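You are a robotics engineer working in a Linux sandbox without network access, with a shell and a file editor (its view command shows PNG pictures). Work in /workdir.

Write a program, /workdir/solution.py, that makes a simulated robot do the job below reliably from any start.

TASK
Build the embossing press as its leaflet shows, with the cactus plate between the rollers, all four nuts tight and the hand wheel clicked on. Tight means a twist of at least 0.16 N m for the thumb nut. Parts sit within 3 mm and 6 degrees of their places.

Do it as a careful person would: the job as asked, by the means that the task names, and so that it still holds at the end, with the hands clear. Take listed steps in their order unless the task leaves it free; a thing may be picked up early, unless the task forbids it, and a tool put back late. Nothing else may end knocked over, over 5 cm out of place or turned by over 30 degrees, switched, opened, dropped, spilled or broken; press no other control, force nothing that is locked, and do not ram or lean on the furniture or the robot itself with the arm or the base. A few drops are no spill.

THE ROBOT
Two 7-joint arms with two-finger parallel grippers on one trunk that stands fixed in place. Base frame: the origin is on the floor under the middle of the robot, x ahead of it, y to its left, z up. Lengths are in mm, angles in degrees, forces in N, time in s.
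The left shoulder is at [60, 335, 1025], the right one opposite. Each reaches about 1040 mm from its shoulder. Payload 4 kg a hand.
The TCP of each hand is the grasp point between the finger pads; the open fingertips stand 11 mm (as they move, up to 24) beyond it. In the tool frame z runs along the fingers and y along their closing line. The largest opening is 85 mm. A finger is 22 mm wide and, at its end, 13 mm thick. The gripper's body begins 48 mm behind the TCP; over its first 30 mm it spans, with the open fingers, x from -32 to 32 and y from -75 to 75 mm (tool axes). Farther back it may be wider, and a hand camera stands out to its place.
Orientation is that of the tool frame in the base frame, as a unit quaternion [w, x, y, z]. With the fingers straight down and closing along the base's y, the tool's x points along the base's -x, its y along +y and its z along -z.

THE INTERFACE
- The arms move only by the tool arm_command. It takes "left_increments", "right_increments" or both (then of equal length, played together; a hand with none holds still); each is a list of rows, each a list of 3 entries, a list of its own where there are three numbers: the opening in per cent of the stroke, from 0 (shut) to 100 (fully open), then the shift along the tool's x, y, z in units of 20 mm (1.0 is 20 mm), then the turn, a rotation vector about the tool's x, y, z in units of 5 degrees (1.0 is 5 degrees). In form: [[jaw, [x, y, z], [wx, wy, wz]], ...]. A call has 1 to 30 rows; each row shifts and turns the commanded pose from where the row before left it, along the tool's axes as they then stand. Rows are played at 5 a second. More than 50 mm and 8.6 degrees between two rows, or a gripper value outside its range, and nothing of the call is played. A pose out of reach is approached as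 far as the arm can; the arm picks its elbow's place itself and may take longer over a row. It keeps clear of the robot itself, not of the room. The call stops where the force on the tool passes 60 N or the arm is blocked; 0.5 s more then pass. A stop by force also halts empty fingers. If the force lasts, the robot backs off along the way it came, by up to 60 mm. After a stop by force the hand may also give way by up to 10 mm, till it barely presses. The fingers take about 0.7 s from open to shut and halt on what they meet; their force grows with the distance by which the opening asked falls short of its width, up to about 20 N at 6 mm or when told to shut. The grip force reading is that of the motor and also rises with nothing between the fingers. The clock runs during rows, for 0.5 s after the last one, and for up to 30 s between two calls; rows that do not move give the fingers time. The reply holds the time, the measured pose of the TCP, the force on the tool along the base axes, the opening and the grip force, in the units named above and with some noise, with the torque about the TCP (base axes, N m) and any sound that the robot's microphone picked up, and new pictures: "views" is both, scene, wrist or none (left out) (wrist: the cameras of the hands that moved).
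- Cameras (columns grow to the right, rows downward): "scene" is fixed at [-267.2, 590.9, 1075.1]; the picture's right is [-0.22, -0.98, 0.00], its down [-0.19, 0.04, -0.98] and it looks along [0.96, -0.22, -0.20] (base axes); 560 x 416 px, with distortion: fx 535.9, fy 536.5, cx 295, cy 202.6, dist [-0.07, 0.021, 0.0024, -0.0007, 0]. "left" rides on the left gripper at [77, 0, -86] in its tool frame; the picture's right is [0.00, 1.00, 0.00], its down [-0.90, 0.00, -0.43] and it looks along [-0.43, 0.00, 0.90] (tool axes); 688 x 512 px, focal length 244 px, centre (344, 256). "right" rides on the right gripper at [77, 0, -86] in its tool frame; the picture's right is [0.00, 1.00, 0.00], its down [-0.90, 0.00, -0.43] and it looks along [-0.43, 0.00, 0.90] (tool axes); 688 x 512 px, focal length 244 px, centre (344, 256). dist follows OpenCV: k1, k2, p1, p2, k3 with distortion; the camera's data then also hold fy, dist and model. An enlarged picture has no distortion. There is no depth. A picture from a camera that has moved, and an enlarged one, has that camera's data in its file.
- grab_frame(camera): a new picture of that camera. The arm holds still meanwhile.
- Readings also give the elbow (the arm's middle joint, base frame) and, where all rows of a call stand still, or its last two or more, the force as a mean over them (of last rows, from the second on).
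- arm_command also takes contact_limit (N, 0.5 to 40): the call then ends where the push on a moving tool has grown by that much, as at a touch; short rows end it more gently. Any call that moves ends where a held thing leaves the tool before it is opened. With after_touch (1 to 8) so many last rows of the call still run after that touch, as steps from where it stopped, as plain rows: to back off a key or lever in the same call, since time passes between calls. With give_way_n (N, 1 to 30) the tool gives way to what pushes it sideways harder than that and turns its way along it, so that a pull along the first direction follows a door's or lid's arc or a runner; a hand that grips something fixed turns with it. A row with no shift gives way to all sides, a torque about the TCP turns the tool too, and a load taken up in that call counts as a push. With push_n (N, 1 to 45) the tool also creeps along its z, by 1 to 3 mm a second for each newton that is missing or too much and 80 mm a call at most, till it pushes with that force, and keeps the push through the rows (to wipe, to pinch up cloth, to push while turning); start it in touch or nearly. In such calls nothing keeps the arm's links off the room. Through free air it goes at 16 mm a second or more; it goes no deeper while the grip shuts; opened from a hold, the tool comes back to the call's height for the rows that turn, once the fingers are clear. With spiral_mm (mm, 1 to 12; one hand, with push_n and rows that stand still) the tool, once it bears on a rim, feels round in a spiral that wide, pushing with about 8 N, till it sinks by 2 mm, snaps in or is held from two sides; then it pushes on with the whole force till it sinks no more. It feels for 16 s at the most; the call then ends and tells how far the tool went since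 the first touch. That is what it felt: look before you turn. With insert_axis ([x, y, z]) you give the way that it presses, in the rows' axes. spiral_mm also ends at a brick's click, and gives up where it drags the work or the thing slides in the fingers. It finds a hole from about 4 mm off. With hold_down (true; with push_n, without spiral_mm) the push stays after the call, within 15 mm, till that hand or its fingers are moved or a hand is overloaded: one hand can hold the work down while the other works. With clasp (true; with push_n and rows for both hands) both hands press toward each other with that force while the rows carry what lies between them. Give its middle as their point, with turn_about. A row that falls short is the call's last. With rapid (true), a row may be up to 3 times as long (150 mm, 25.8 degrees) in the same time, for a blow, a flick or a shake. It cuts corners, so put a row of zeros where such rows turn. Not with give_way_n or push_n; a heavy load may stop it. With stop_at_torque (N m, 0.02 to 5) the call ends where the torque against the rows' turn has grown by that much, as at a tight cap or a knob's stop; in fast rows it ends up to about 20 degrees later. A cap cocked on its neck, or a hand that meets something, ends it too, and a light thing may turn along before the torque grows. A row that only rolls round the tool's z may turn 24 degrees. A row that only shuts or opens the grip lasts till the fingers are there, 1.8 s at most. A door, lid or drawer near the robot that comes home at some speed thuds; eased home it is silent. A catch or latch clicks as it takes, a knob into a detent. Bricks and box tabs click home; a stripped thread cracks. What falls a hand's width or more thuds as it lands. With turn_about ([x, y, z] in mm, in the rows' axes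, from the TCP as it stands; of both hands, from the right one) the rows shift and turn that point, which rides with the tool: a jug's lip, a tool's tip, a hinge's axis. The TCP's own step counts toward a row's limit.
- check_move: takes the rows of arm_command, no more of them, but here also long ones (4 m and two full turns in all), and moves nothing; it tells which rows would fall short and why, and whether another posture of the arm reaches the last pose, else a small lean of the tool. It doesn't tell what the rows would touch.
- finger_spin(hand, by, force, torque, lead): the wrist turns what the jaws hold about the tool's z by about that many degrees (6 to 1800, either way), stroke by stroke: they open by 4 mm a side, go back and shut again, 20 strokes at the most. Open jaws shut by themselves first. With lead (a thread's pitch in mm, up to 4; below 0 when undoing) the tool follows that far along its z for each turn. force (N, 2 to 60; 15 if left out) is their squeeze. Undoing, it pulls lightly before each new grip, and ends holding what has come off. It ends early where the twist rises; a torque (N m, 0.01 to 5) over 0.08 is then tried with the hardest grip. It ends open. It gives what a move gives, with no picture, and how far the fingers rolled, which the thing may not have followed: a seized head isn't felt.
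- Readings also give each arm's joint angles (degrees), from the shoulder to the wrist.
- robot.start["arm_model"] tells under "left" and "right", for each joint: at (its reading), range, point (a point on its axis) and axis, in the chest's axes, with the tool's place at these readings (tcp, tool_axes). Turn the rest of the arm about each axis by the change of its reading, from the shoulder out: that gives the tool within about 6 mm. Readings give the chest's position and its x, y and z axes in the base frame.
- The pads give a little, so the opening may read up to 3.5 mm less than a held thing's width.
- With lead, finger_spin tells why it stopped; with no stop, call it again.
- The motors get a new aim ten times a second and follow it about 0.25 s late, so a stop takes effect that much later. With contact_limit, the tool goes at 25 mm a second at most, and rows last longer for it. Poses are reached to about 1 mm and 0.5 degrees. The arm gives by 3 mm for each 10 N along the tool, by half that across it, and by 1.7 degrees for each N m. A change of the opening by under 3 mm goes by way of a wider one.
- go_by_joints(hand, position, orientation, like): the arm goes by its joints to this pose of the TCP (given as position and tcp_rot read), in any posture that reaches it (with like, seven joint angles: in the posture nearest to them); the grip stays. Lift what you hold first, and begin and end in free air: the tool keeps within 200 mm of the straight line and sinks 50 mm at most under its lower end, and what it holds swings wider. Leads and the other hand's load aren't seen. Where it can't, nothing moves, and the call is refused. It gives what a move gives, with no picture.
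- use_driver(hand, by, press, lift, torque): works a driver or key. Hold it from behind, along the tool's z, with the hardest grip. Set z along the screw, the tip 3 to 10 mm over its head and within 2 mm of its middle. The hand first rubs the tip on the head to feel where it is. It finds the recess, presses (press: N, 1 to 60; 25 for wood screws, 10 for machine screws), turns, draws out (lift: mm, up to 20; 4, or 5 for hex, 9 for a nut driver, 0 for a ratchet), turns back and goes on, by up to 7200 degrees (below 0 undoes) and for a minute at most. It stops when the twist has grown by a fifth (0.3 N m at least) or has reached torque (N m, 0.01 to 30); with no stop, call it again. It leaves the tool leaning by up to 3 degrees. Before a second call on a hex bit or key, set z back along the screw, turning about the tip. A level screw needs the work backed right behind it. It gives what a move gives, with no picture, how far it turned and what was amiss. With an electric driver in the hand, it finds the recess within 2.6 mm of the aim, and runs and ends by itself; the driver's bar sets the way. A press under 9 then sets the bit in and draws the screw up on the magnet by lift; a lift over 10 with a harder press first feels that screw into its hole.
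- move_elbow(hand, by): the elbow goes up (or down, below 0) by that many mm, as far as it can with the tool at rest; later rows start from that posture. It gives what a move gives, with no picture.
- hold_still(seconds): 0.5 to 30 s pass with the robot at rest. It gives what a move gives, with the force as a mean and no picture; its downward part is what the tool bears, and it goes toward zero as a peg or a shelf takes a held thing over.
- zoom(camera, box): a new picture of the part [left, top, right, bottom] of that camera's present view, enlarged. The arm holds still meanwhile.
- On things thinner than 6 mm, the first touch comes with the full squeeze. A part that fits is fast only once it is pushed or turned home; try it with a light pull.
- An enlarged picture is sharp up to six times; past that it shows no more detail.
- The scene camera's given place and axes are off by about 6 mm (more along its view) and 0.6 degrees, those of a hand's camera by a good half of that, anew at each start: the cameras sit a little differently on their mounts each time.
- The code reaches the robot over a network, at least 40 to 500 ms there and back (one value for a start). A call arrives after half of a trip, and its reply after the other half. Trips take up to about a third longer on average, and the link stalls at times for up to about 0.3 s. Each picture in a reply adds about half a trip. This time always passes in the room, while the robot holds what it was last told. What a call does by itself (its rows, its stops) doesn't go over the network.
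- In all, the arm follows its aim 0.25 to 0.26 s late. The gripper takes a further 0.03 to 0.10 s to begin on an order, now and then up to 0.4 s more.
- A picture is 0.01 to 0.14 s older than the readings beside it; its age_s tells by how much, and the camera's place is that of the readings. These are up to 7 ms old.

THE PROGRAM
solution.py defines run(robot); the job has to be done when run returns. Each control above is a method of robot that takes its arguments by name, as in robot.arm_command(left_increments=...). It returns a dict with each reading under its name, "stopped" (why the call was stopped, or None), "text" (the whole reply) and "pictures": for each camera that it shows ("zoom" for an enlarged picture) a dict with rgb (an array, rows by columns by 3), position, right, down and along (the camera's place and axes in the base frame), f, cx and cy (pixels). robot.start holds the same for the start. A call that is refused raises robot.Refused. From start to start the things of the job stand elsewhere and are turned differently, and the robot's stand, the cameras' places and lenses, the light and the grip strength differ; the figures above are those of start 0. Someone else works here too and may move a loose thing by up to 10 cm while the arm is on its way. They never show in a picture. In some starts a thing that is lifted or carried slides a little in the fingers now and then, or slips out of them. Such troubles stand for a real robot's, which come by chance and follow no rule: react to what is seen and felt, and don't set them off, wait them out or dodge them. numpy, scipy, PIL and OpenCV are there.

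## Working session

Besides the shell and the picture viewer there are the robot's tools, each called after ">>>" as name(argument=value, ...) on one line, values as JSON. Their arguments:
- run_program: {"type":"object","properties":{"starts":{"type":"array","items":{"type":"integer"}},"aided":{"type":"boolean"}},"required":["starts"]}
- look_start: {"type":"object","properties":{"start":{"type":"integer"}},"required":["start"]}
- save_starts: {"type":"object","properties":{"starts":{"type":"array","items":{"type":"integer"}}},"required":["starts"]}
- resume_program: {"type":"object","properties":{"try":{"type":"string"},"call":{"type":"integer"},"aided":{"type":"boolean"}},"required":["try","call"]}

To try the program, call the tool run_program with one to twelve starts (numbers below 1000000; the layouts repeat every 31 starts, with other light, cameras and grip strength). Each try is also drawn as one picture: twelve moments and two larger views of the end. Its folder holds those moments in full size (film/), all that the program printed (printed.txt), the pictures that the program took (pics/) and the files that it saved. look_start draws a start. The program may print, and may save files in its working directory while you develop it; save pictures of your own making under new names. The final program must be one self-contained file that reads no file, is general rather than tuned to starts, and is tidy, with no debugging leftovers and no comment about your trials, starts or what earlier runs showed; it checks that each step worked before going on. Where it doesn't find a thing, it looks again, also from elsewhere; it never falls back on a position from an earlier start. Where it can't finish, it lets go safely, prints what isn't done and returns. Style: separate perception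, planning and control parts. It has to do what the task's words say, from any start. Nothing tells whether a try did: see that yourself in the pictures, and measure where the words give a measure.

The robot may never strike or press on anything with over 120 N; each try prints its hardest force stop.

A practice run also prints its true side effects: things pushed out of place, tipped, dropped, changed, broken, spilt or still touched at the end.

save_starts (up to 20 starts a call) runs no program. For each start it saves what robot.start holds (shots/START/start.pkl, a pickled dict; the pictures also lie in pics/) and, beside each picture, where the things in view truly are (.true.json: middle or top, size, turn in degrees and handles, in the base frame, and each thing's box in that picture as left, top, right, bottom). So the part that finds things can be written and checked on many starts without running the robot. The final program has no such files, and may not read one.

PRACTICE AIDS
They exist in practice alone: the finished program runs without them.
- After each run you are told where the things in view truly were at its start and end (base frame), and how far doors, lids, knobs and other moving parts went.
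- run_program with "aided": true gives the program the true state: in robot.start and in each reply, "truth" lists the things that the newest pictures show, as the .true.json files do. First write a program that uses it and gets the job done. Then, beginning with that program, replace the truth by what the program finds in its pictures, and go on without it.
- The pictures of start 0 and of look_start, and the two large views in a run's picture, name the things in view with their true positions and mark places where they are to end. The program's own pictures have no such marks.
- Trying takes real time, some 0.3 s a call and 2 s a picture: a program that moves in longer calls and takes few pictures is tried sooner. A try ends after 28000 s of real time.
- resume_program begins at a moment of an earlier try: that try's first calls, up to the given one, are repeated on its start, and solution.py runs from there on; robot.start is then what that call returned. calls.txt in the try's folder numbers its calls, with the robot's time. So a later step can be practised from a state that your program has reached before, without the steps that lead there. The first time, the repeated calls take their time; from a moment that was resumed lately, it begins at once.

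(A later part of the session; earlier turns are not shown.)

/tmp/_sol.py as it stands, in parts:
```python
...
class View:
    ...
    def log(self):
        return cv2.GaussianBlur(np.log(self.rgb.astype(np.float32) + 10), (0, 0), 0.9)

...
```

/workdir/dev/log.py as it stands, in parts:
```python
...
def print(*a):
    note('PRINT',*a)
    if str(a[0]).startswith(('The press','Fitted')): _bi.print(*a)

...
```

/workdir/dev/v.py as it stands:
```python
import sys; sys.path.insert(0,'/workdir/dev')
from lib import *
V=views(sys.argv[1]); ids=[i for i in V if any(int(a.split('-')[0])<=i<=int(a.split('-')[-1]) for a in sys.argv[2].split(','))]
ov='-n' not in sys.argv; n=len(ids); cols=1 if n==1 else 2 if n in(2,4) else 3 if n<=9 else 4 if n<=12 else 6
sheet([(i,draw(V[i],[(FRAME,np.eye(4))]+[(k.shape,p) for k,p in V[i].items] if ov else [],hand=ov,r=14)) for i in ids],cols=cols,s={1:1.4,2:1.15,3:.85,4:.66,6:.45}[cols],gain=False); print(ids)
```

View /workdir/runs/032_start214/film.png

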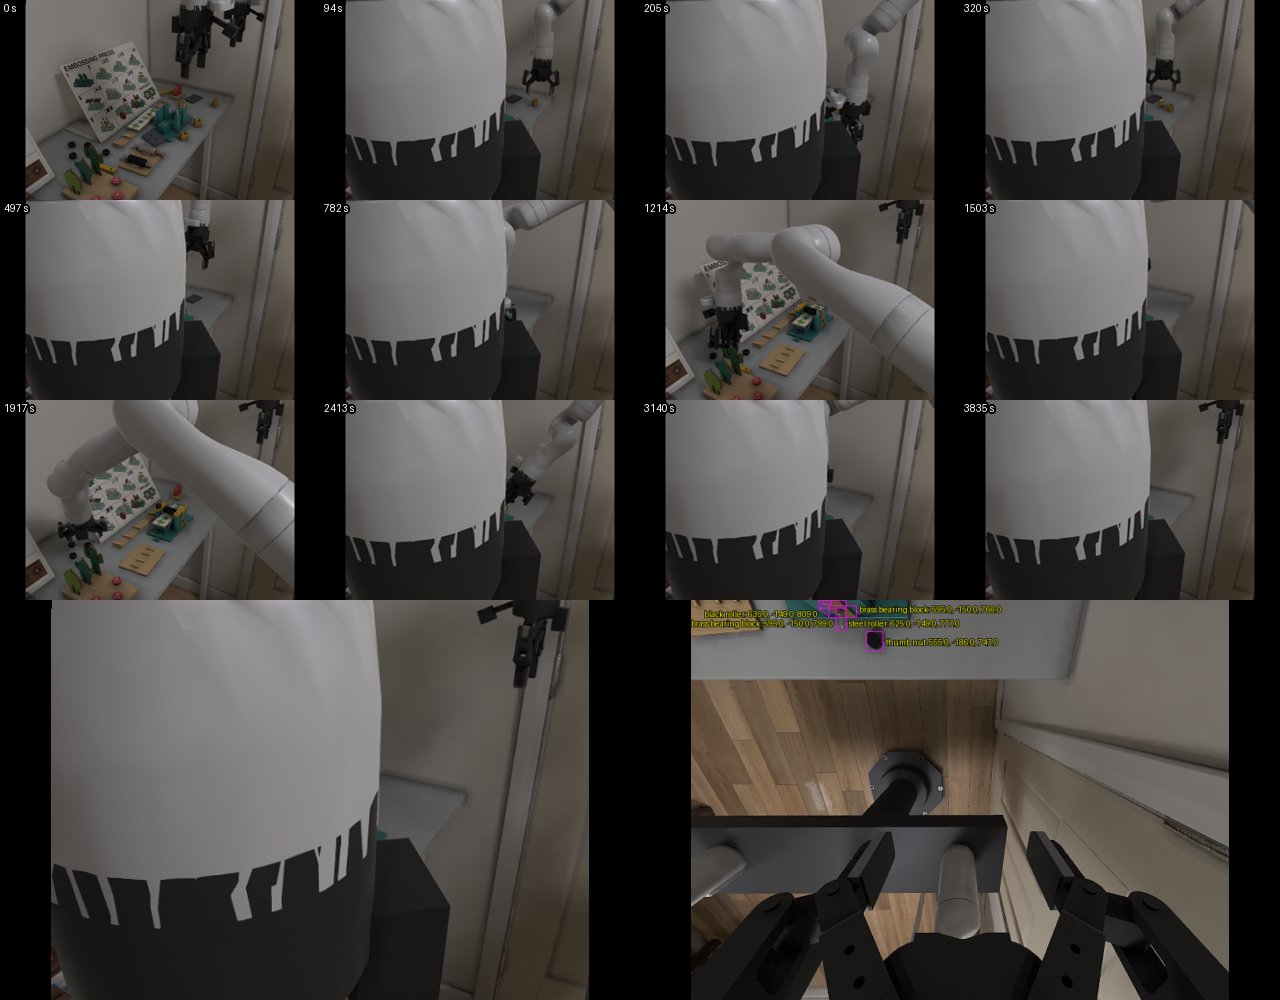

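```bash
cd /workdir; export OMP_NUM_THREADS=1 OPENBLAS_NUM_THREADS=1; python3 dev/v.py 032_start214 812-845; awk '/^#807 /,/^#850 /' runs/032_start214/log.txt | grep -vE "^route|zoom|go_by" | cut -c1-210 | sed -E 's/ r[0-9.]+ c[0-9]+//; s/ T\[[^]]*\]//; s/ j7.*j6 [-0-9.]+//' | grep -v SEAT | head -70; sed -n '/^def find_in_hand/,/^def /p' src/20_view.py
```

```text
[815, 819, 823, 836, 838, 840, 842, 844]
   review thumb nut [166.6 32.3 7.0 -178.3 0.2 -0.0] 0.61 0.48 [0.84 0.8 ]
   seed thumb nut [330. 318.] 0 0.93 0.49
   seed thumb nut [330. 318.] 0 0.92 0.49
   seed thumb nut [330. 318.] 0 0.91 0.54
   seed thumb nut [330. 318.] 84 0.11 None
   new thumb nut [167.5 31.3 7.0 -177.5 0.1 0.0] 0.54
   seed thumb nut [  0. 356.] 0 0.31 None
   seed thumb nut [  0. 356.] 10 0.31 None
   seed thumb nut [  0. 356.] 30 0.33 None
   seed thumb nut [  0. 356.] 48 0.33 None
   seed thumb nut [  0. 356.] 66 0.31 None
   seed thumb nut [  0. 356.] 84 0.31 None
inspected [167.5 31.3 7.0 -177.5 0.1 0.0] 0.5363637588897662
TRANSFER right [0.0 0.0 22.7 90.0 0.0 180.0] [167.5 31.3 29.7 92.5 0.0 179.9] [-29.0 -40.0 114.7 105.0 0.0 -180.0] [ 0.  0. 30.] 40 40 1.3354865299528136
hover [164.5 34.6 6.9 -177.5 -0.0 0.2] 0.6628367424122139 113 (4.467553526251937, 0.15946853065220762)
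#810 arm_command {'right_increments': 3} t=2366.8 [669.9, -314.9, 805.7] F[0.1, -0.8, 0.0] gap 40.0 
#811 arm_command {'right_increments': 9, 'contact_limit': 6} t=2369.4 [668.9, -314.9, 768.6] F[-0.4, 0.5, 0.1] gap 40.0 
#812 arm_command {'right_increments': 2} t=2371.0 [668.8, -314.9, 768.5] F[0.9, 0.6, -0.1] gap 25.6 
#813 arm_command {'right_increments': 2} t=2372.2 [668.8, -314.9, 768.5] F[0.3, 0.9, 0.8] gap 25.6 
#814 arm_command {'right_increments': 5} t=2374.1 [669.8, -313.6, 800.6] F[-0.1, -0.3, 0.4] gap 25.6 
   slid [-1.1 -4.0 -0.5 0.7 -0.5 -33.6] 0.8295457707629171 79 firm 0.4306806521978866 82
in hand [-1.1 -4.0 -0.5 0.7 -0.5 -33.6] 0.8295457707629171 79
in hand [-0.1 0.1 0.2 0.0 -0.1 -0.0] 0.8273120945617146 75
press [-0.1 0.9 -1.5 0.0 -0.0 -0.0] 0.8412098807637778 31
#820 arm_command {'right_increments': 1, 'contact_limit': 6} t=2385.0 [587.4, -125.2, 871.3] F[0.5, -0.5, -0.1] gap 25.6 
#821 arm_command {'right_increments': 11, 'contact_limit': 6} t=2387.3 [588.6, -125.6, 862.2] F[-0.2, 1.6, 1.1] gap 22.4 stopped in row 8 (right hand): the force on
inserted 8.815910406083589 [6.9 1.1 -6.0 -0.1 0.1 -0.2] [-1.6 -0.2  1.1]
#822 arm_command {'right_increments': 3, 'push_n': 10, 'insert_axis': [-0.5540510886651614, 0.013908896122751195, 0.832366466021785], 'spiral_mm': 4} t=2390.8 [586.1, -122.9, 854.6] F[-0.1, 1.3, -0.6]
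spiralled 1.4302537009465084 [1.2 -2.0 -0.6 -0.2 1.3 0.1] [-1.3 -0.1 -0.6]
   slid [0.8 -0.3 2.8 -0.0 0.3 1.3] 0.8115415129786576 61 firm 0.7884017235186179 62
in hand [0.7 -0.5 0.8 0.0 0.1 0.2] 0.7884017235186179 62
to go -3.2374198974769257
#824 finger_spin {'hand': 'right', 'by': 1800, 'torque': 0.3, 'lead': 1.0} t=2412.6 [574.1, -125.8, 867.9] F[-0.4, 0.5, 0.1] gap 0.0 fingers rolled: 97.0 | strokes:
#825 finger_spin {'hand': 'right', 'by': 1800, 'torque': 0.3, 'lead': 1.0} t=2414.9 [574.0, -125.9, 867.8] F[-0.3, 0.7, -1.1] gap 0.0 fingers rolled: 0.0 | stroke
#826 finger_spin {'hand': 'right', 'by': 1800, 'torque': 0.3, 'lead': 1.0} t=2417.2 [574.0, -125.8, 867.8] F[-0.6, 1.0, 0.3] gap 0.0 fingers rolled: 0.0 | strokes
#827 finger_spin {'hand': 'right', 'by': 1800, 'torque': 0.3, 'lead': 1.0} t=2419.6 [574.0, -125.8, 867.8] F[-0.4, 0.5, 1.4] gap 0.0 fingers rolled: 0.0 | strokes
#828 finger_spin {'hand': 'right', 'by': 1800, 'torque': 0.3, 'lead': 1.0} t=2421.9 [574.0, -125.8, 867.8] F[-0.2, -0.1, -0.7] gap 0.0 fingers rolled: 0.0 | strokes
#829 finger_spin {'hand': 'right', 'by': 1800, 'torque': 0.3, 'lead': 1.0} t=2424.2 [574.0, -125.8, 867.8] F[-0.3, 0.0, 0.3] gap 0.0 fingers rolled: 0.0 | stroke
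#830 finger_spin {'hand': 'right', 'by': -900, 'lead': -1.0} t=2426.6 [574.0, -125.8, 867.8] F[0.1, 0.2, -0.8] gap 0.0 fingers rolled: 0.0 | strokes: 0 | stopped: t
#831 arm_command {'right_increments': 2} t=2427.8 [574.0, -125.8, 867.8] F[0.0, -0.3, 0.6] gap 0.0 
#832 arm_command {'right_increments': 11} t=2430.8 [586.5, -127.0, 871.4] F[0.1, -0.7, -0.3] gap 0.0 
PRINT thumb nut 3: the thumb nut has left the hand
STEP thumb nut 3 832
#833 arm_command {'right_increments': 2} t=2432.8 [587.0, -125.5, 872.6] F[-0.6, -1.1, -0.3] gap 85.1 
   seed thumb nut [407. 239.] 0 0.82 0.0
   seed thumb nut [407. 239.] 0 0.7 0.0
   seed thumb nut [407. 239.] 0 0.76 0.0
   seed thumb nut [407. 239.] 10 0.83 0.62
   seed thumb nut [407. 239.] 10 0.7 0.62
   seed thumb nut [407. 239.] 10 0.79 0.62
   seed thumb nut [407. 239.] 30 0.91 0.0
   seed thumb nut [407. 239.] 30 0.73 0.43
   seed thumb nut [407. 239.] 30 0.86 0.43
   seed thumb nut [407. 239.] 48 1.0 0.6
   seed thumb nut [407. 239.] 48 0.74 0.6
   seed thumb nut [407. 239.] 48 0.95 0.6
   seed thumb nut [407. 239.] 66 1.06 0.61
   seed thumb nut [407. 239.] 66 0.73 0.61
   seed thumb nut [407. 239.] 66 0.98 0.61
   seed thumb nut [407. 239.] 84 1.02 0.61
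   seed thumb nut [407. 239.] 84 0.73 0.61
   seed thumb nut [407. 239.] 84 0.91 0.61
   new thumb nut [-25.7 -40.6 89.5 179.7 16.7 -0.9] 0.62
press [-1.0 -1.2 -1.3 -0.1 0.1 -0.1] 0.7644147388479917 49
press [0.0 0.4 0.7 -0.0 -0.1 0.1] 0.8092733242003941 84
press [-0.5 0.7 -2.2 -0.3 0.1 -0.1] 0.7569075304537902 133
press [-1.0 -1.2 -1.3 -0.1 0.1 -0.1] 0.7644147388479917 49
press [0.0 0.4 0.7 -0.0 -0.1 0.1] 0.8092733242003941 84
press [-0.5 0.7 -2.2 -0.3 0.1 -0.1] 0.7569075304537902 133
press [-1.0 -1.2 -1.3 -0.1 0.1 -0.1] 0.7644147388479917 49
def find_in_hand(shape, tool, hold, view, slack, blockers):
    """Fits a held thing near its hold, its pose in the tool's axes, or else where it may have slid or swung to."""
    guess, closing = tool @ hold, tool[:3, 1]
    axes = pointing(unit(closing * closing[2] - Z), tool[:3, 0])
    best = fit(shape, guess, [view], (2.5, 1.5, 1), slack, tool[:3, :3], blockers)
    sunk = np.clip((best.place - guess)[:3, 3] @ axes[:, 2], 0, 2.4)
    if best.support > 0.8 and sunk < 1.2:
        return best
    pads = tool @ shift(z=fingertip(view.gap) - 8)
    slid = [fit(shape, pads @ turn(Y, a) @ inverse(pads) @ guess, [view], (12, 6, 3, 1.5, 1), SLID, axes, blockers)
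            for a in (0, -7, 7, -15, 15, -25, 25)]
    slid = max(slid, key=lambda found: found.support * min(found.count, best.count))
    note("   slid", show(inverse(guess) @ slid.place), slid.support, slid.count, "firm", best.support, best.count)
    gain = slid.support * min(slid.count, best.count) - (best.support + 0.12 - 0.05 * sunk) * best.count
    return slid if gain > 0 and slid.count > 20 else best
```

View /workdir/view/a.png

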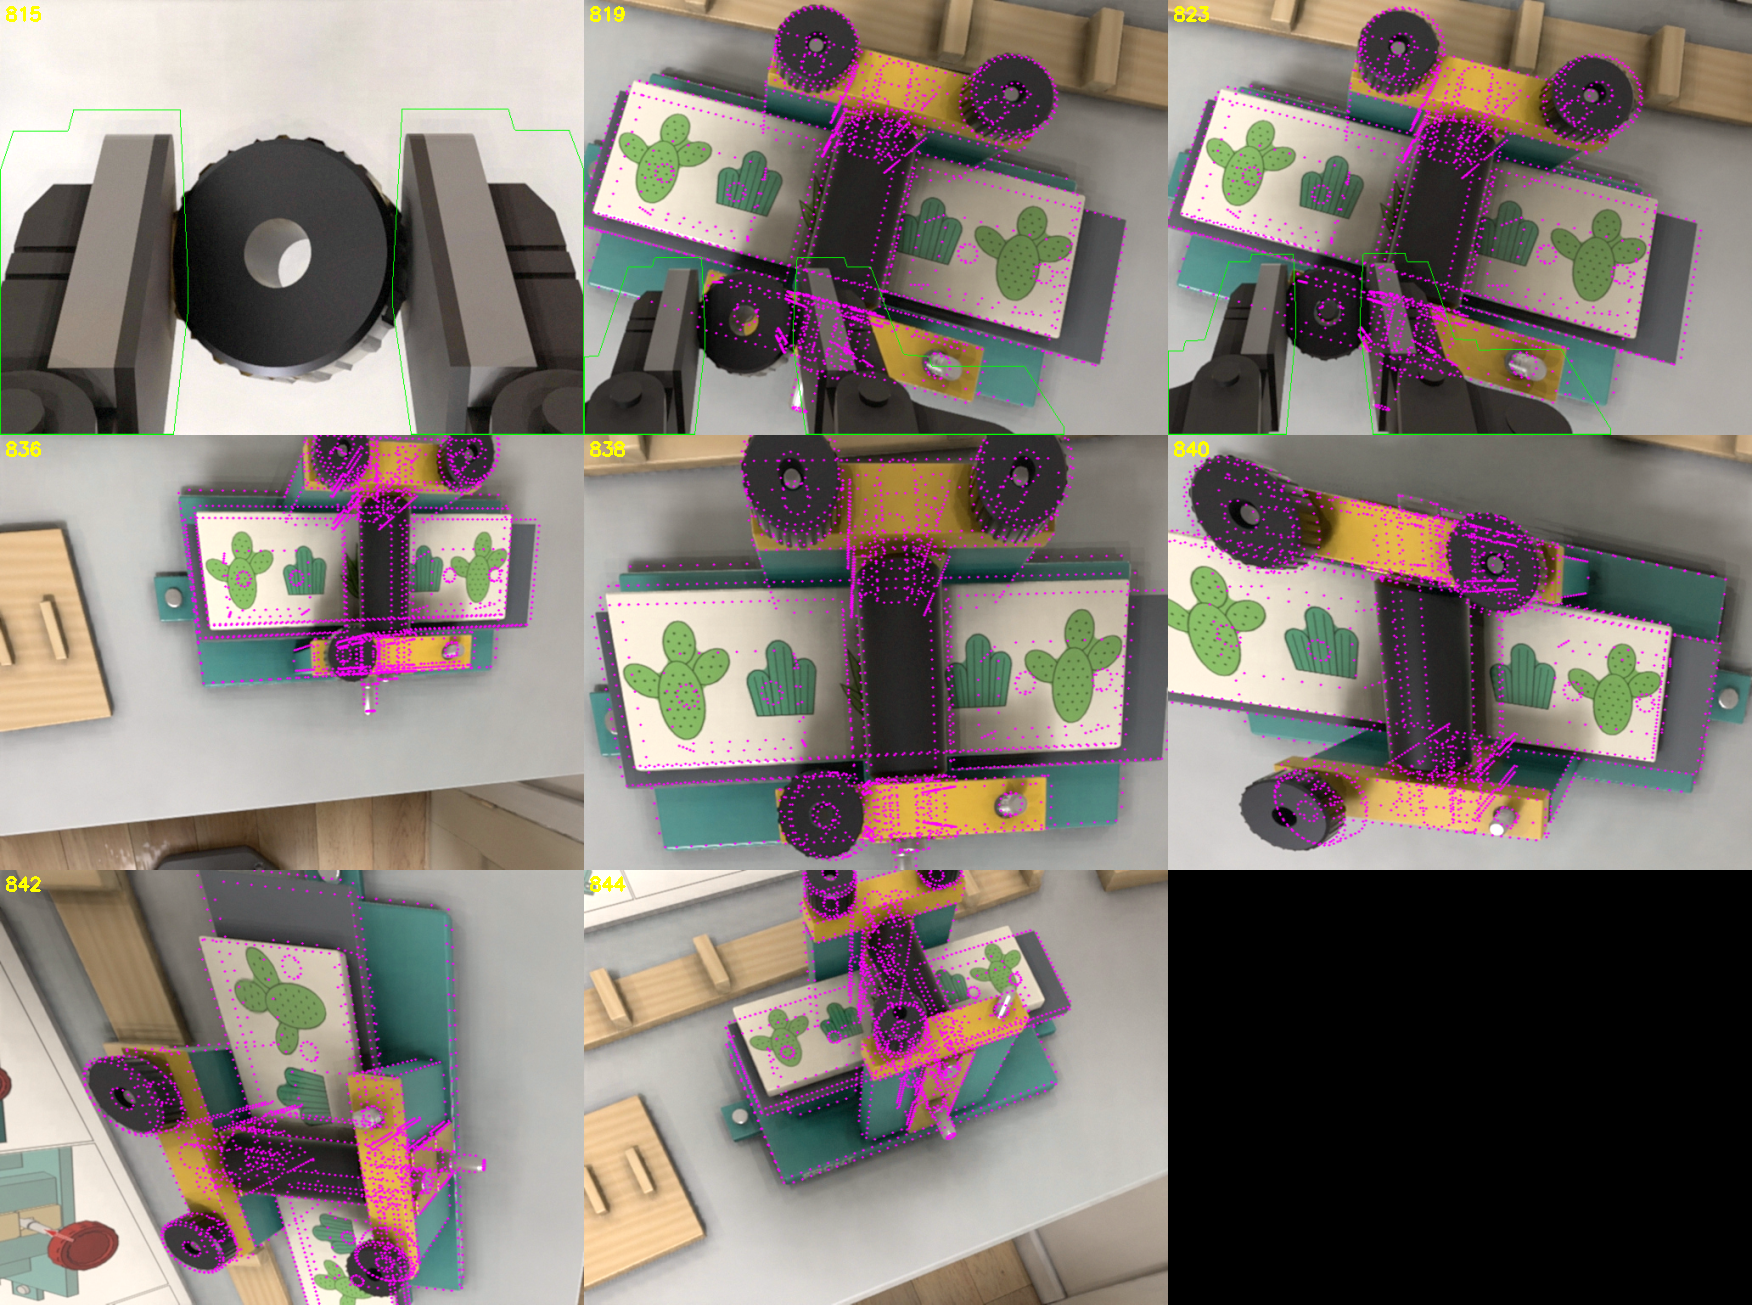

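```bash
cd /workdir; export OMP_NUM_THREADS=1 OPENBLAS_NUM_THREADS=1; python3 dev/s.py 032_start214 'thumb nut 3' 900 | grep -E "STEP|PRINT|inspected|STAGING|force|DRAG|finger_spin" | awk '$1>1070' | cut -c1-190 | head -60; python3 - <<'E'
import glob,re
for f in sorted(glob.glob('/workdir/runs/03[0-2]_*/log.txt')+glob.glob('/workdir/runs/02[5-9]_*/log.txt')):
    step='';out=[]
    for l in open(f):
        if l.startswith('STEP'): step=l.strip()
        if l.startswith('in hand') and 'nut' in step:
            v=[float(x) for x in l.split('[')[1].split(']')[0].split()]
            if abs(v[5])>6 or abs(v[4])>6: out.append((step[15:],v[5]))
    if out: print(f[14:26],out)
E
python3 dev/v.py 032_start214 803-809,875-880,886-894
```

```text
1071 PRINT thumb nut 3: the thumb nut doesn't go in
1071 STEP thumb nut 3 1071
1082 inspected [174 -24 7 177.9 -0.2 0.1] 0.71
1113 PRINT thumb nut 3: the thumb nut doesn't go in
1113 STEP thumb nut 3 1113
1124 inspected [172.5 -23.2 7 0.5 0 -0.1] 0.83
1155 PRINT thumb nut 3: the thumb nut doesn't go in
1155 STEP thumb nut 3 1155
1166 inspected [176.2 -21 7 -0.8 -0.1 0] 0.80
1197 PRINT thumb nut 3: the thumb nut doesn't go in
1197 STEP thumb nut 3 1197
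1208 inspected [175.6 -20.7 7 179.4 -0.2 0] 0.72
1239 PRINT thumb nut 3: the thumb nut doesn't go in
1239 STEP thumb nut 3 1239
1250 inspected [175.9 -20.6 7 0.5 0 -0.2] 0.83
1283 PRINT thumb nut 3: the thumb nut doesn't go in
1283 STEP thumb nut 3 1283
1295 inspected [170.1 -24.7 7 -75.4 0 0] 0.72
1305 PRINT thumb nut 3: the right arm was stopped on its way
1305 STEP thumb nut 3 1305
1320 inspected [-0.7 4.2 53.7 179.8 1.1 1.6] 0.76
1324 inspected [34.8 -80.1 7 179.2 0.1 -0] 0.88
1328 inspected [-29.7 -39.2 94.9 179.4 0.7 -0.1] 0.79
1328 STAGING thumb nut right [0 4 19.7 90 0 180] [-31.9 -35.7 114.6 119.4 0.3 179.3] [173 -20 26.7 90 0 180] 40 1.45
1337 PRINT thumb nut 3: the right arm was stopped on its way
1337 STEP thumb nut 3 1337
1338 PRINT thumb nut 3: the right arm was stopped on its way
1338 STEP thumb nut 3 1338
1339 go_by_joints stopped (right hand): the force on the tool passed its limit at 63 N (the readings are from after the stop)
1339 PRINT thumb nut 3: the right arm was stopped on its way
1339 STEP thumb nut 3 1339
1340 go_by_joints stopped (right hand): the force on the tool passed its limit at 63 N (the readings are from after the stop)
1340 PRINT thumb nut 3: the right arm was stopped on its way
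1340 STEP thumb nut 3 1340
1341 go_by_joints stopped (right hand): the force on the tool passed its limit at 62 N (the readings are from after the stop)
1341 PRINT thumb nut 3: the right arm was stopped on its way
1341 STEP thumb nut 3 1341
1342 go_by_joints stopped (right hand): the force on the tool passed its limit at 62 N (the readings are from after the stop)
1342 PRINT thumb nut 3: the right arm was stopped on its way
1342 STEP thumb nut 3 1342
1343 go_by_joints stopped (right hand): the force on the tool passed its limit at 62 N (the readings are from after the stop)
1343 PRINT thumb nut 3: the right arm was stopped on its way
1344 PRINT the right arm was stopped on its way
1345 go_by_joints stopped (right hand): the force on the tool passed its limit at 62 N (the readings are from after the stop)
1345 PRINT the right arm was stopped on its way
1350 PRINT Not done: thumb nut 3
1350 PRINT Not done: thumb nut 4
1350 PRINT Not done: hand wheel
029_start175 [('3 518', -17.6)]
029_start178 [('3 370', 39.0)]
032_start214 [('3 802', -33.6), ('3 874', -30.2), ('3 911', -33.9), ('3 940', -16.8), ('3 1239', -32.6)]
[805, 807, 809, 876, 878, 880, 886, 892, 894]
```

View /workdir/view/a.png

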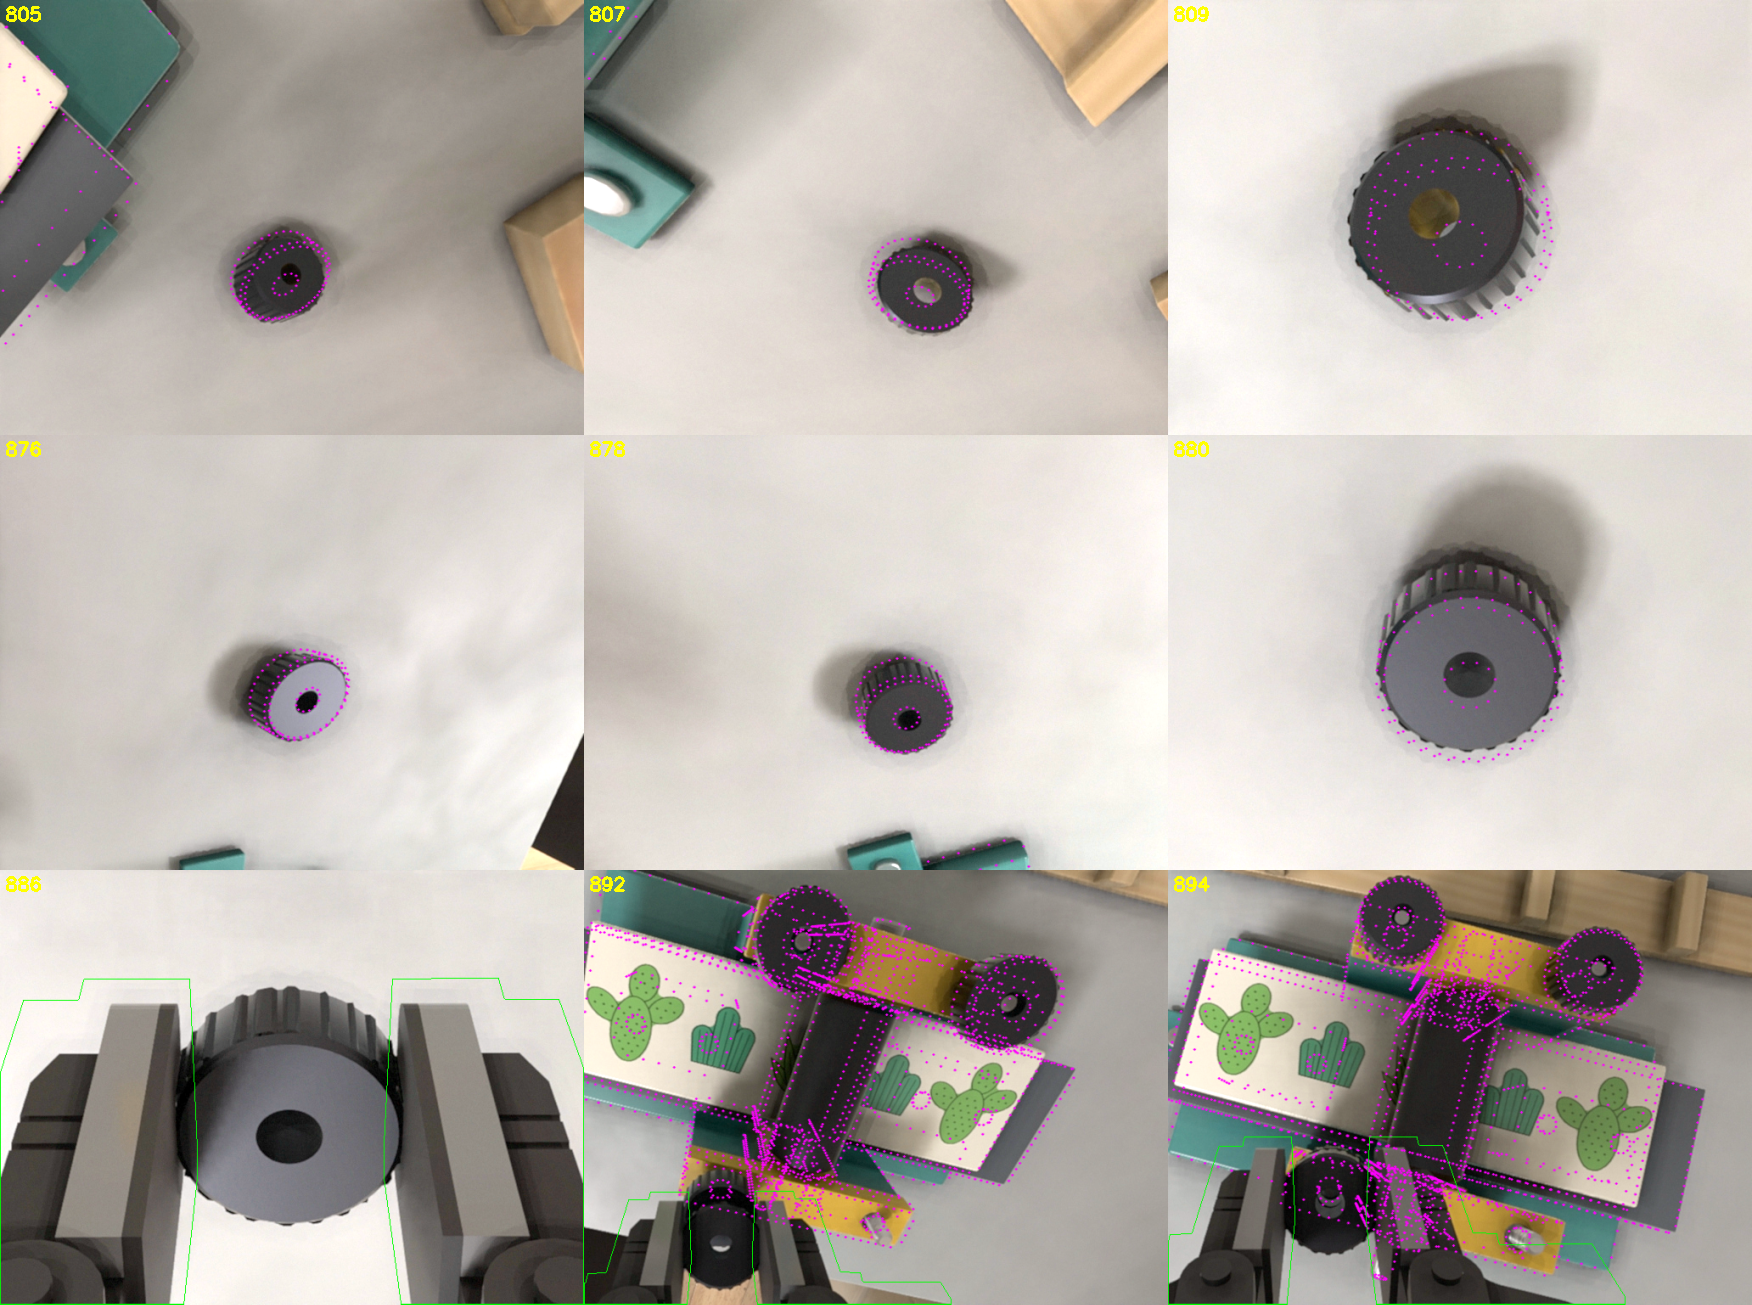

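```bash
cd /workdir; cl() { grep -vE "zoom|seed|review|SEAT|^press" | cut -c1-330 | sed -E 's/ r[0-9.]+ c[0-9]+//; s/ T\[[^]]*\]//; s/ j7.*j6 [-0-9.]+//' | cut -c1-220; }; awk '/^#1328 /,/^#1341 /' runs/032_start214/log.txt | cl; echo ======; python3 dev/s.py 032_start214 'thumb nut [12]' 400 | grep -E "STEP|PRINT|inspected|STAGING|heard|slid" | cut -c1-170; echo =====; python3 dev/s.py 029_start175 'thumb nut 3' 30 | cut -c1-150;  echo =====; python3 dev/s.py 029_start178 'thumb nut 3' 30 | cut -c1-150
```

```text
inspected [-29.7 -39.2 94.9 179.4 0.7 -0.1] 0.7945055614167796
STAGING thumb nut right [0.0 4.0 19.7 90.0 0.0 180.0] [-31.9 -35.7 114.6 119.4 0.3 179.3] [173.0 -20.0 26.7 90.0 0.0 180.0] 40 1.446633858593369
route [-32.4 -35.8 156.6 119.4 0.3 179.3]
#1329 go_by_joints {'hand': 'right'} t=3778.8 [598.7, -118.3, 897.0] F[0.6, 0.1, 0.3] gap 85.1 
hover [-28.7 -40.1 94.7 179.4 0.7 -0.1] 0.8904034399124673 113 (1.3634664329121997, 0.011062729090471363)
#1331 arm_command {'right_increments': 3} t=3781.6 [599.4, -119.5, 887.6] F[0.8, -0.6, 0.8] gap 39.7 
#1332 arm_command {'right_increments': 9, 'contact_limit': 6} t=3784.3 [597.4, -120.1, 854.0] F[-0.3, 0.5, 0.5] gap 39.7 
#1333 arm_command {'right_increments': 2} t=3786.0 [597.3, -119.7, 854.4] F[0.8, 1.5, 0.5] gap 23.5 
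#1334 arm_command {'right_increments': 2} t=3787.3 [597.3, -119.7, 854.4] F[-0.6, 1.4, 0.1] gap 23.5 
#1335 arm_command {'right_increments': 5} t=3789.1 [596.5, -119.8, 855.4] F[10.6, 4.8, -25.1] gap 22.4 
in hand [-0.2 2.8 -0.9 -0.0 -0.0 0.7] 0.9029522420416043 61
route [-109.8 -83.6 72.6 90.0 0.7 -180.0] [110.2 -83.6 97.6 90.0 0.7 -180.0] [173.2 -22.6 57.6 90.0 0.7 -180.0]
#1337 go_by_joints {'hand': 'right'} t=3793.8 [594.6, -118.0, 851.0] F[-3.0, -2.2, 3.1] gap 23.2 stops so far: 1 | stopped (right hand): the arm was blocked (hand on something outside); the commanded pose is now the meas
PRINT thumb nut 3: the right arm was stopped on its way
STEP thumb nut 3 1337
route [-109.8 -83.6 72.6 90.0 0.7 -180.0] [110.2 -83.6 97.6 90.0 0.7 -180.0] [173.2 -22.6 57.6 90.0 0.7 -180.0]
#1338 go_by_joints {'hand': 'right'} t=3797.9 [594.6, -118.9, 852.2] F[-5.1, -4.0, 5.8] gap 23.2 stops so far: 2 | stopped (right hand): the arm was blocked (hand on something outside); the commanded pose is now the meas
PRINT thumb nut 3: the right arm was stopped on its way
STEP thumb nut 3 1338
route [-109.8 -83.6 72.6 90.0 0.7 -180.0] [110.2 -83.6 97.6 90.0 0.7 -180.0] [173.2 -22.6 57.6 90.0 0.7 -180.0]
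#1339 go_by_joints {'hand': 'right'} t=3801.7 [594.5, -119.1, 851.8] F[-3.8, -1.1, 3.7] gap 23.2 stops so far: 3, the hardest at 63 N | stopped (right hand): the force on the tool passed its limit at 63 N (the readings a
PRINT thumb nut 3: the right arm was stopped on its way
STEP thumb nut 3 1339
route [-109.8 -83.6 72.6 90.0 0.7 -180.0] [110.2 -83.6 97.6 90.0 0.7 -180.0] [173.2 -22.6 57.6 90.0 0.7 -180.0]
#1340 go_by_joints {'hand': 'right'} t=3805.5 [594.2, -119.1, 851.7] F[-3.1, -2.2, 4.4] gap 23.2 stops so far: 4, the hardest at 63 N | stopped (right hand): the force on the tool passed its limit at 63 N (the readings a
PRINT thumb nut 3: the right arm was stopped on its way
STEP thumb nut 3 1340
route [-109.8 -83.6 72.6 90.0 0.7 -180.0] [110.2 -83.6 97.6 90.0 0.7 -180.0] [173.2 -22.6 57.6 90.0 0.7 -180.0]
#1341 go_by_joints {'hand': 'right'} t=3809.6 [593.9, -118.5, 851.8] F[-2.5, -1.5, 2.8] gap 23.2 stops so far: 5, the hardest at 63 N | stopped (right hand): the force on the tool passed its limit at 62 N (the readings a
======
567 STEP thumb nut 1 567
571 inspected [-264.1 105.2 7 -178.2 0 0.2] 0.75
571 STAGING thumb nut right [0 4.7 21 -90 -22.5 180] [-261.6 101.3 28 121.8 -22.4 -179.9] [186.1 -20.3 28 150 -22.5 180] 40 26.02
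586 STEP thumb nut 1 586
590 inspected [182.9 -17.2 7 -120.2 -0.1 0] 0.83
599 PRINT thumb nut 1: the right arm was stopped on its way
599 STEP thumb nut 1 599
614 inspected [-6.6 3.9 51.3 -0.1 -0.1 0.2] 0.91
619 inspected [148.9 31.1 12.2 6.6 -89.9 0.2] 0.79
619 STAGING thumb nut right [0 -15.7 0 90 90 0] [149 31.1 27.9 6.8 0.1 180] [179 -21 27.9 30 0 180] 40 24.60
633 STEP thumb nut 1 633
637 inspected [178.2 -20.9 12.2 120.6 0 -90.4] 0.80
637 STAGING thumb nut left [0 22 13.8 -90 -52.5 180] [166.2 -28 34.2 -149.4 37.9 -180] [173.3 -42.3 24.8 75 -52.5 180] 40 107.82
659 STEP thumb nut 1 659
666 inspected [179.7 -20.9 7 -179.7 0.2 0] 0.62
690 STEP thumb nut 2 690
696 inspected [-265.5 188.6 7 -179.6 0 0.1] 0.83
696 STAGING thumb nut left [0 7.9 20.5 -90 -30 180] [-271 183.1 27.5 45.4 -30 179.9] [172.2 -24.9 27.5 30 -30 180] 40 52.79
712 STEP thumb nut 2 712
719 inspected [179.9 -19.5 7 120.3 -0.1 0.1] 0.80
728 PRINT thumb nut 2: the right arm was stopped on its way
728 STEP thumb nut 2 728
747 inspected [-7.9 4.6 51.2 -0.2 -0.4 0.9] 0.92
753 inspected [-290.6 239.9 7 -179.9 0 0] 0.75
753 STAGING thumb nut left [0 3.9 20.5 -90 -30 180] [-293.3 237.1 27.5 45.1 -30 -180] [172.7 -25.9 27.5 30 -30 180] 40 52.49
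772 STEP thumb nut 2 772
779 inspected [176.3 -21.4 7 118.6 -0.1 0.2] 0.76
=====
484 STEP thumb nut 3 484
490 inspected [-328.4 134.4 7 -179.8 0 0] 0.83
494 inspected [-327.7 134.1 9.7 -106.4 -1.1 4.1] 0.81
498 inspected [-327.7 134.1 9.7 -106.4 -1.1 4.1] 0.81
498 PRINT thumb nut 3: the thumb nut can't be taken hold of
498 STEP thumb nut 3 498
502 inspected [-269.9 190.7 7 179.3 0 0.1] 0.85
502 STAGING thumb nut left [0 4.7 21 -90 -22.5 180] [-271.2 186.2 28 74.3 -22.4 179.9] [153.9 -26.3 28 30 -22.5 180] 40 44.04
504 hover [-269.5 190.4 7 179.3 0 0.2] 0.84 101 (0.54, 0.08)
510 in hand [-0.5 0.7 -0.3 0 0.1 0.1] 0.89 62
514 in hand [0 0 0 0 0 -0] 0.90 62
518 STEP thumb nut 3 518
525 inspected [159.1 -20.6 7 121.2 0 0.2] 0.73
525 TRANSFER right [0 0 22.7 90 0 180] [159.2 -20.6 29.7 91.2 0.1 -179.9] [-29 -40 114.7 120 0 180] [ 0.  0. 30.] 40 40 0.95
528 hover [158.4 -21.8 6.7 121.2 0 0.1] 0.90 113 (1.40, 0.02)
534 in hand [-0.3 0.7 0 0 -0.1 -0.1] 0.89 63
539 in hand [0 -0.3 -0.4 0 0 0.1] 0.87 63
541 inserted 10.61 [0.7 0.9 -10.6 0.6 0.1 -0.1] [-0.2 -0.   0.5]
542 arm_command the right tool went since the first touch: [0.5, 0.4, -6.7] | stopped in row 3 (right hand): it sank and bears again, or is held from 
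542 spiralled 4.11 [1.6 1.2 -4.1 0.6 0.5 0] [-0.6  0.4  0.6]
543    slid [0 -1.2 2.7 0 0 -17.6] 0.80 59 firm 0.44 60
543 in hand [0 -1.2 2.7 0 0 -17.6] 0.80 59
543 to go 1.27
544 finger_spin fingers rolled: 910 | strokes: 6
545 finger_spin fingers rolled: 900 | strokes: 6
546 finger_spin fingers rolled: 553 | strokes: 6 | stopped: the twist at the wrist rose to the torque asked for
547 finger_spin fingers rolled: 1 | strokes: 2 | stopped: the twist at the wrist rose to the torque asked for
547 spun 2364 1980.0
551 SEAT thumb nut 3 [-0.2 -1.1 -0.4 0 -0.8 -0.8] 1.02 113
=====
370 STEP thumb nut 3 370
375 inspected [-264.4 303.9 7 179.6 0 0.1] 0.80
375 STAGING thumb nut left [0 6.6 19.5 90 7.5 180] [-261.2 298.2 26.6 -60.4 7.4 180] [179 21.6 26.5 90 7.5 180] 40 12.74
377 hover [-264.7 305 6.9 179.6 0.1 0.3] 0.88 113 (1.18, 0.19)
383    slid [0 0.4 8.4 -0.5 -0.5 39] 0.53 66 firm 0.38 65
383 in hand [0 0.4 8.4 -0.5 -0.5 39] 0.53 66
383 PRINT thumb nut 3: the left arm finds no clear way
383 STEP thumb nut 3 383
384 go_by_joints stopped (left hand): the held thing left the tool
384 PRINT thumb nut 3: the left arm was stopped on its way
384 STEP thumb nut 3 384
391 inspected [-184.2 290.3 7 -178.3 0 0] 0.73
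391 STAGING thumb nut left [0 10.8 21.5 90 7.5 180] [-193.4 284.7 28.5 -148.3 7.5 -180] [189.5 12.2 28.5 -15 7.5 180] 40 24.50
393 hover [-183.9 291 6.6 -178.4 -0.2 0.1] 0.88 114 (0.80, 0.22)
399 in hand [0 -0.5 0.1 0 0.2 0.2] 0.93 76
404 in hand [0 -0.6 -1.1 0 -0.1 1] 0.81 72
408 STEP thumb nut 3 408
413 inspected [180.6 15.5 7 -105.5 -0.1 -0] 0.78
413 TRANSFER left [0 0 22.7 90 0 180] [180.6 15.6 29.7 44.5 0.1 179.9] [-29 -40 114.7 45 0 180] [ 0.  0. 30.] 40 40 1.07
415 hover [180.2 14.2 6.8 -105.5 -0.1 -0] 0.91 113 (1.38, 0.01)
421 in hand [0.1 -0.7 -0.8 0 -0.2 0.2] 0.90 64
424    slid [0 -2.2 -2.8 0 -0.4 -0.9] 0.82 63 firm 0.78 62
424 in hand [0 -0.5 -0.8 0 -0.1 0.2] 0.78 62
426 inserted 6.19 [-1.1 -0.9 -6.2 -0.3 0.3 0.1] [-1.27  0.56  0.2 ]
427 in hand [0 -0.5 -0.1 0 -0.1 0.1] 0.82 62
427 to go 0.62
428 finger_spin fingers rolled: 920 | strokes: 6
429 finger_spin fingers rolled: 900 | strokes: 6
430 finger_spin fingers rolled: 319 | strokes: 4 | stopped: the twist at the wrist rose to the torque asked for
431 finger_spin fingers rolled: 60 | strokes: 3
```

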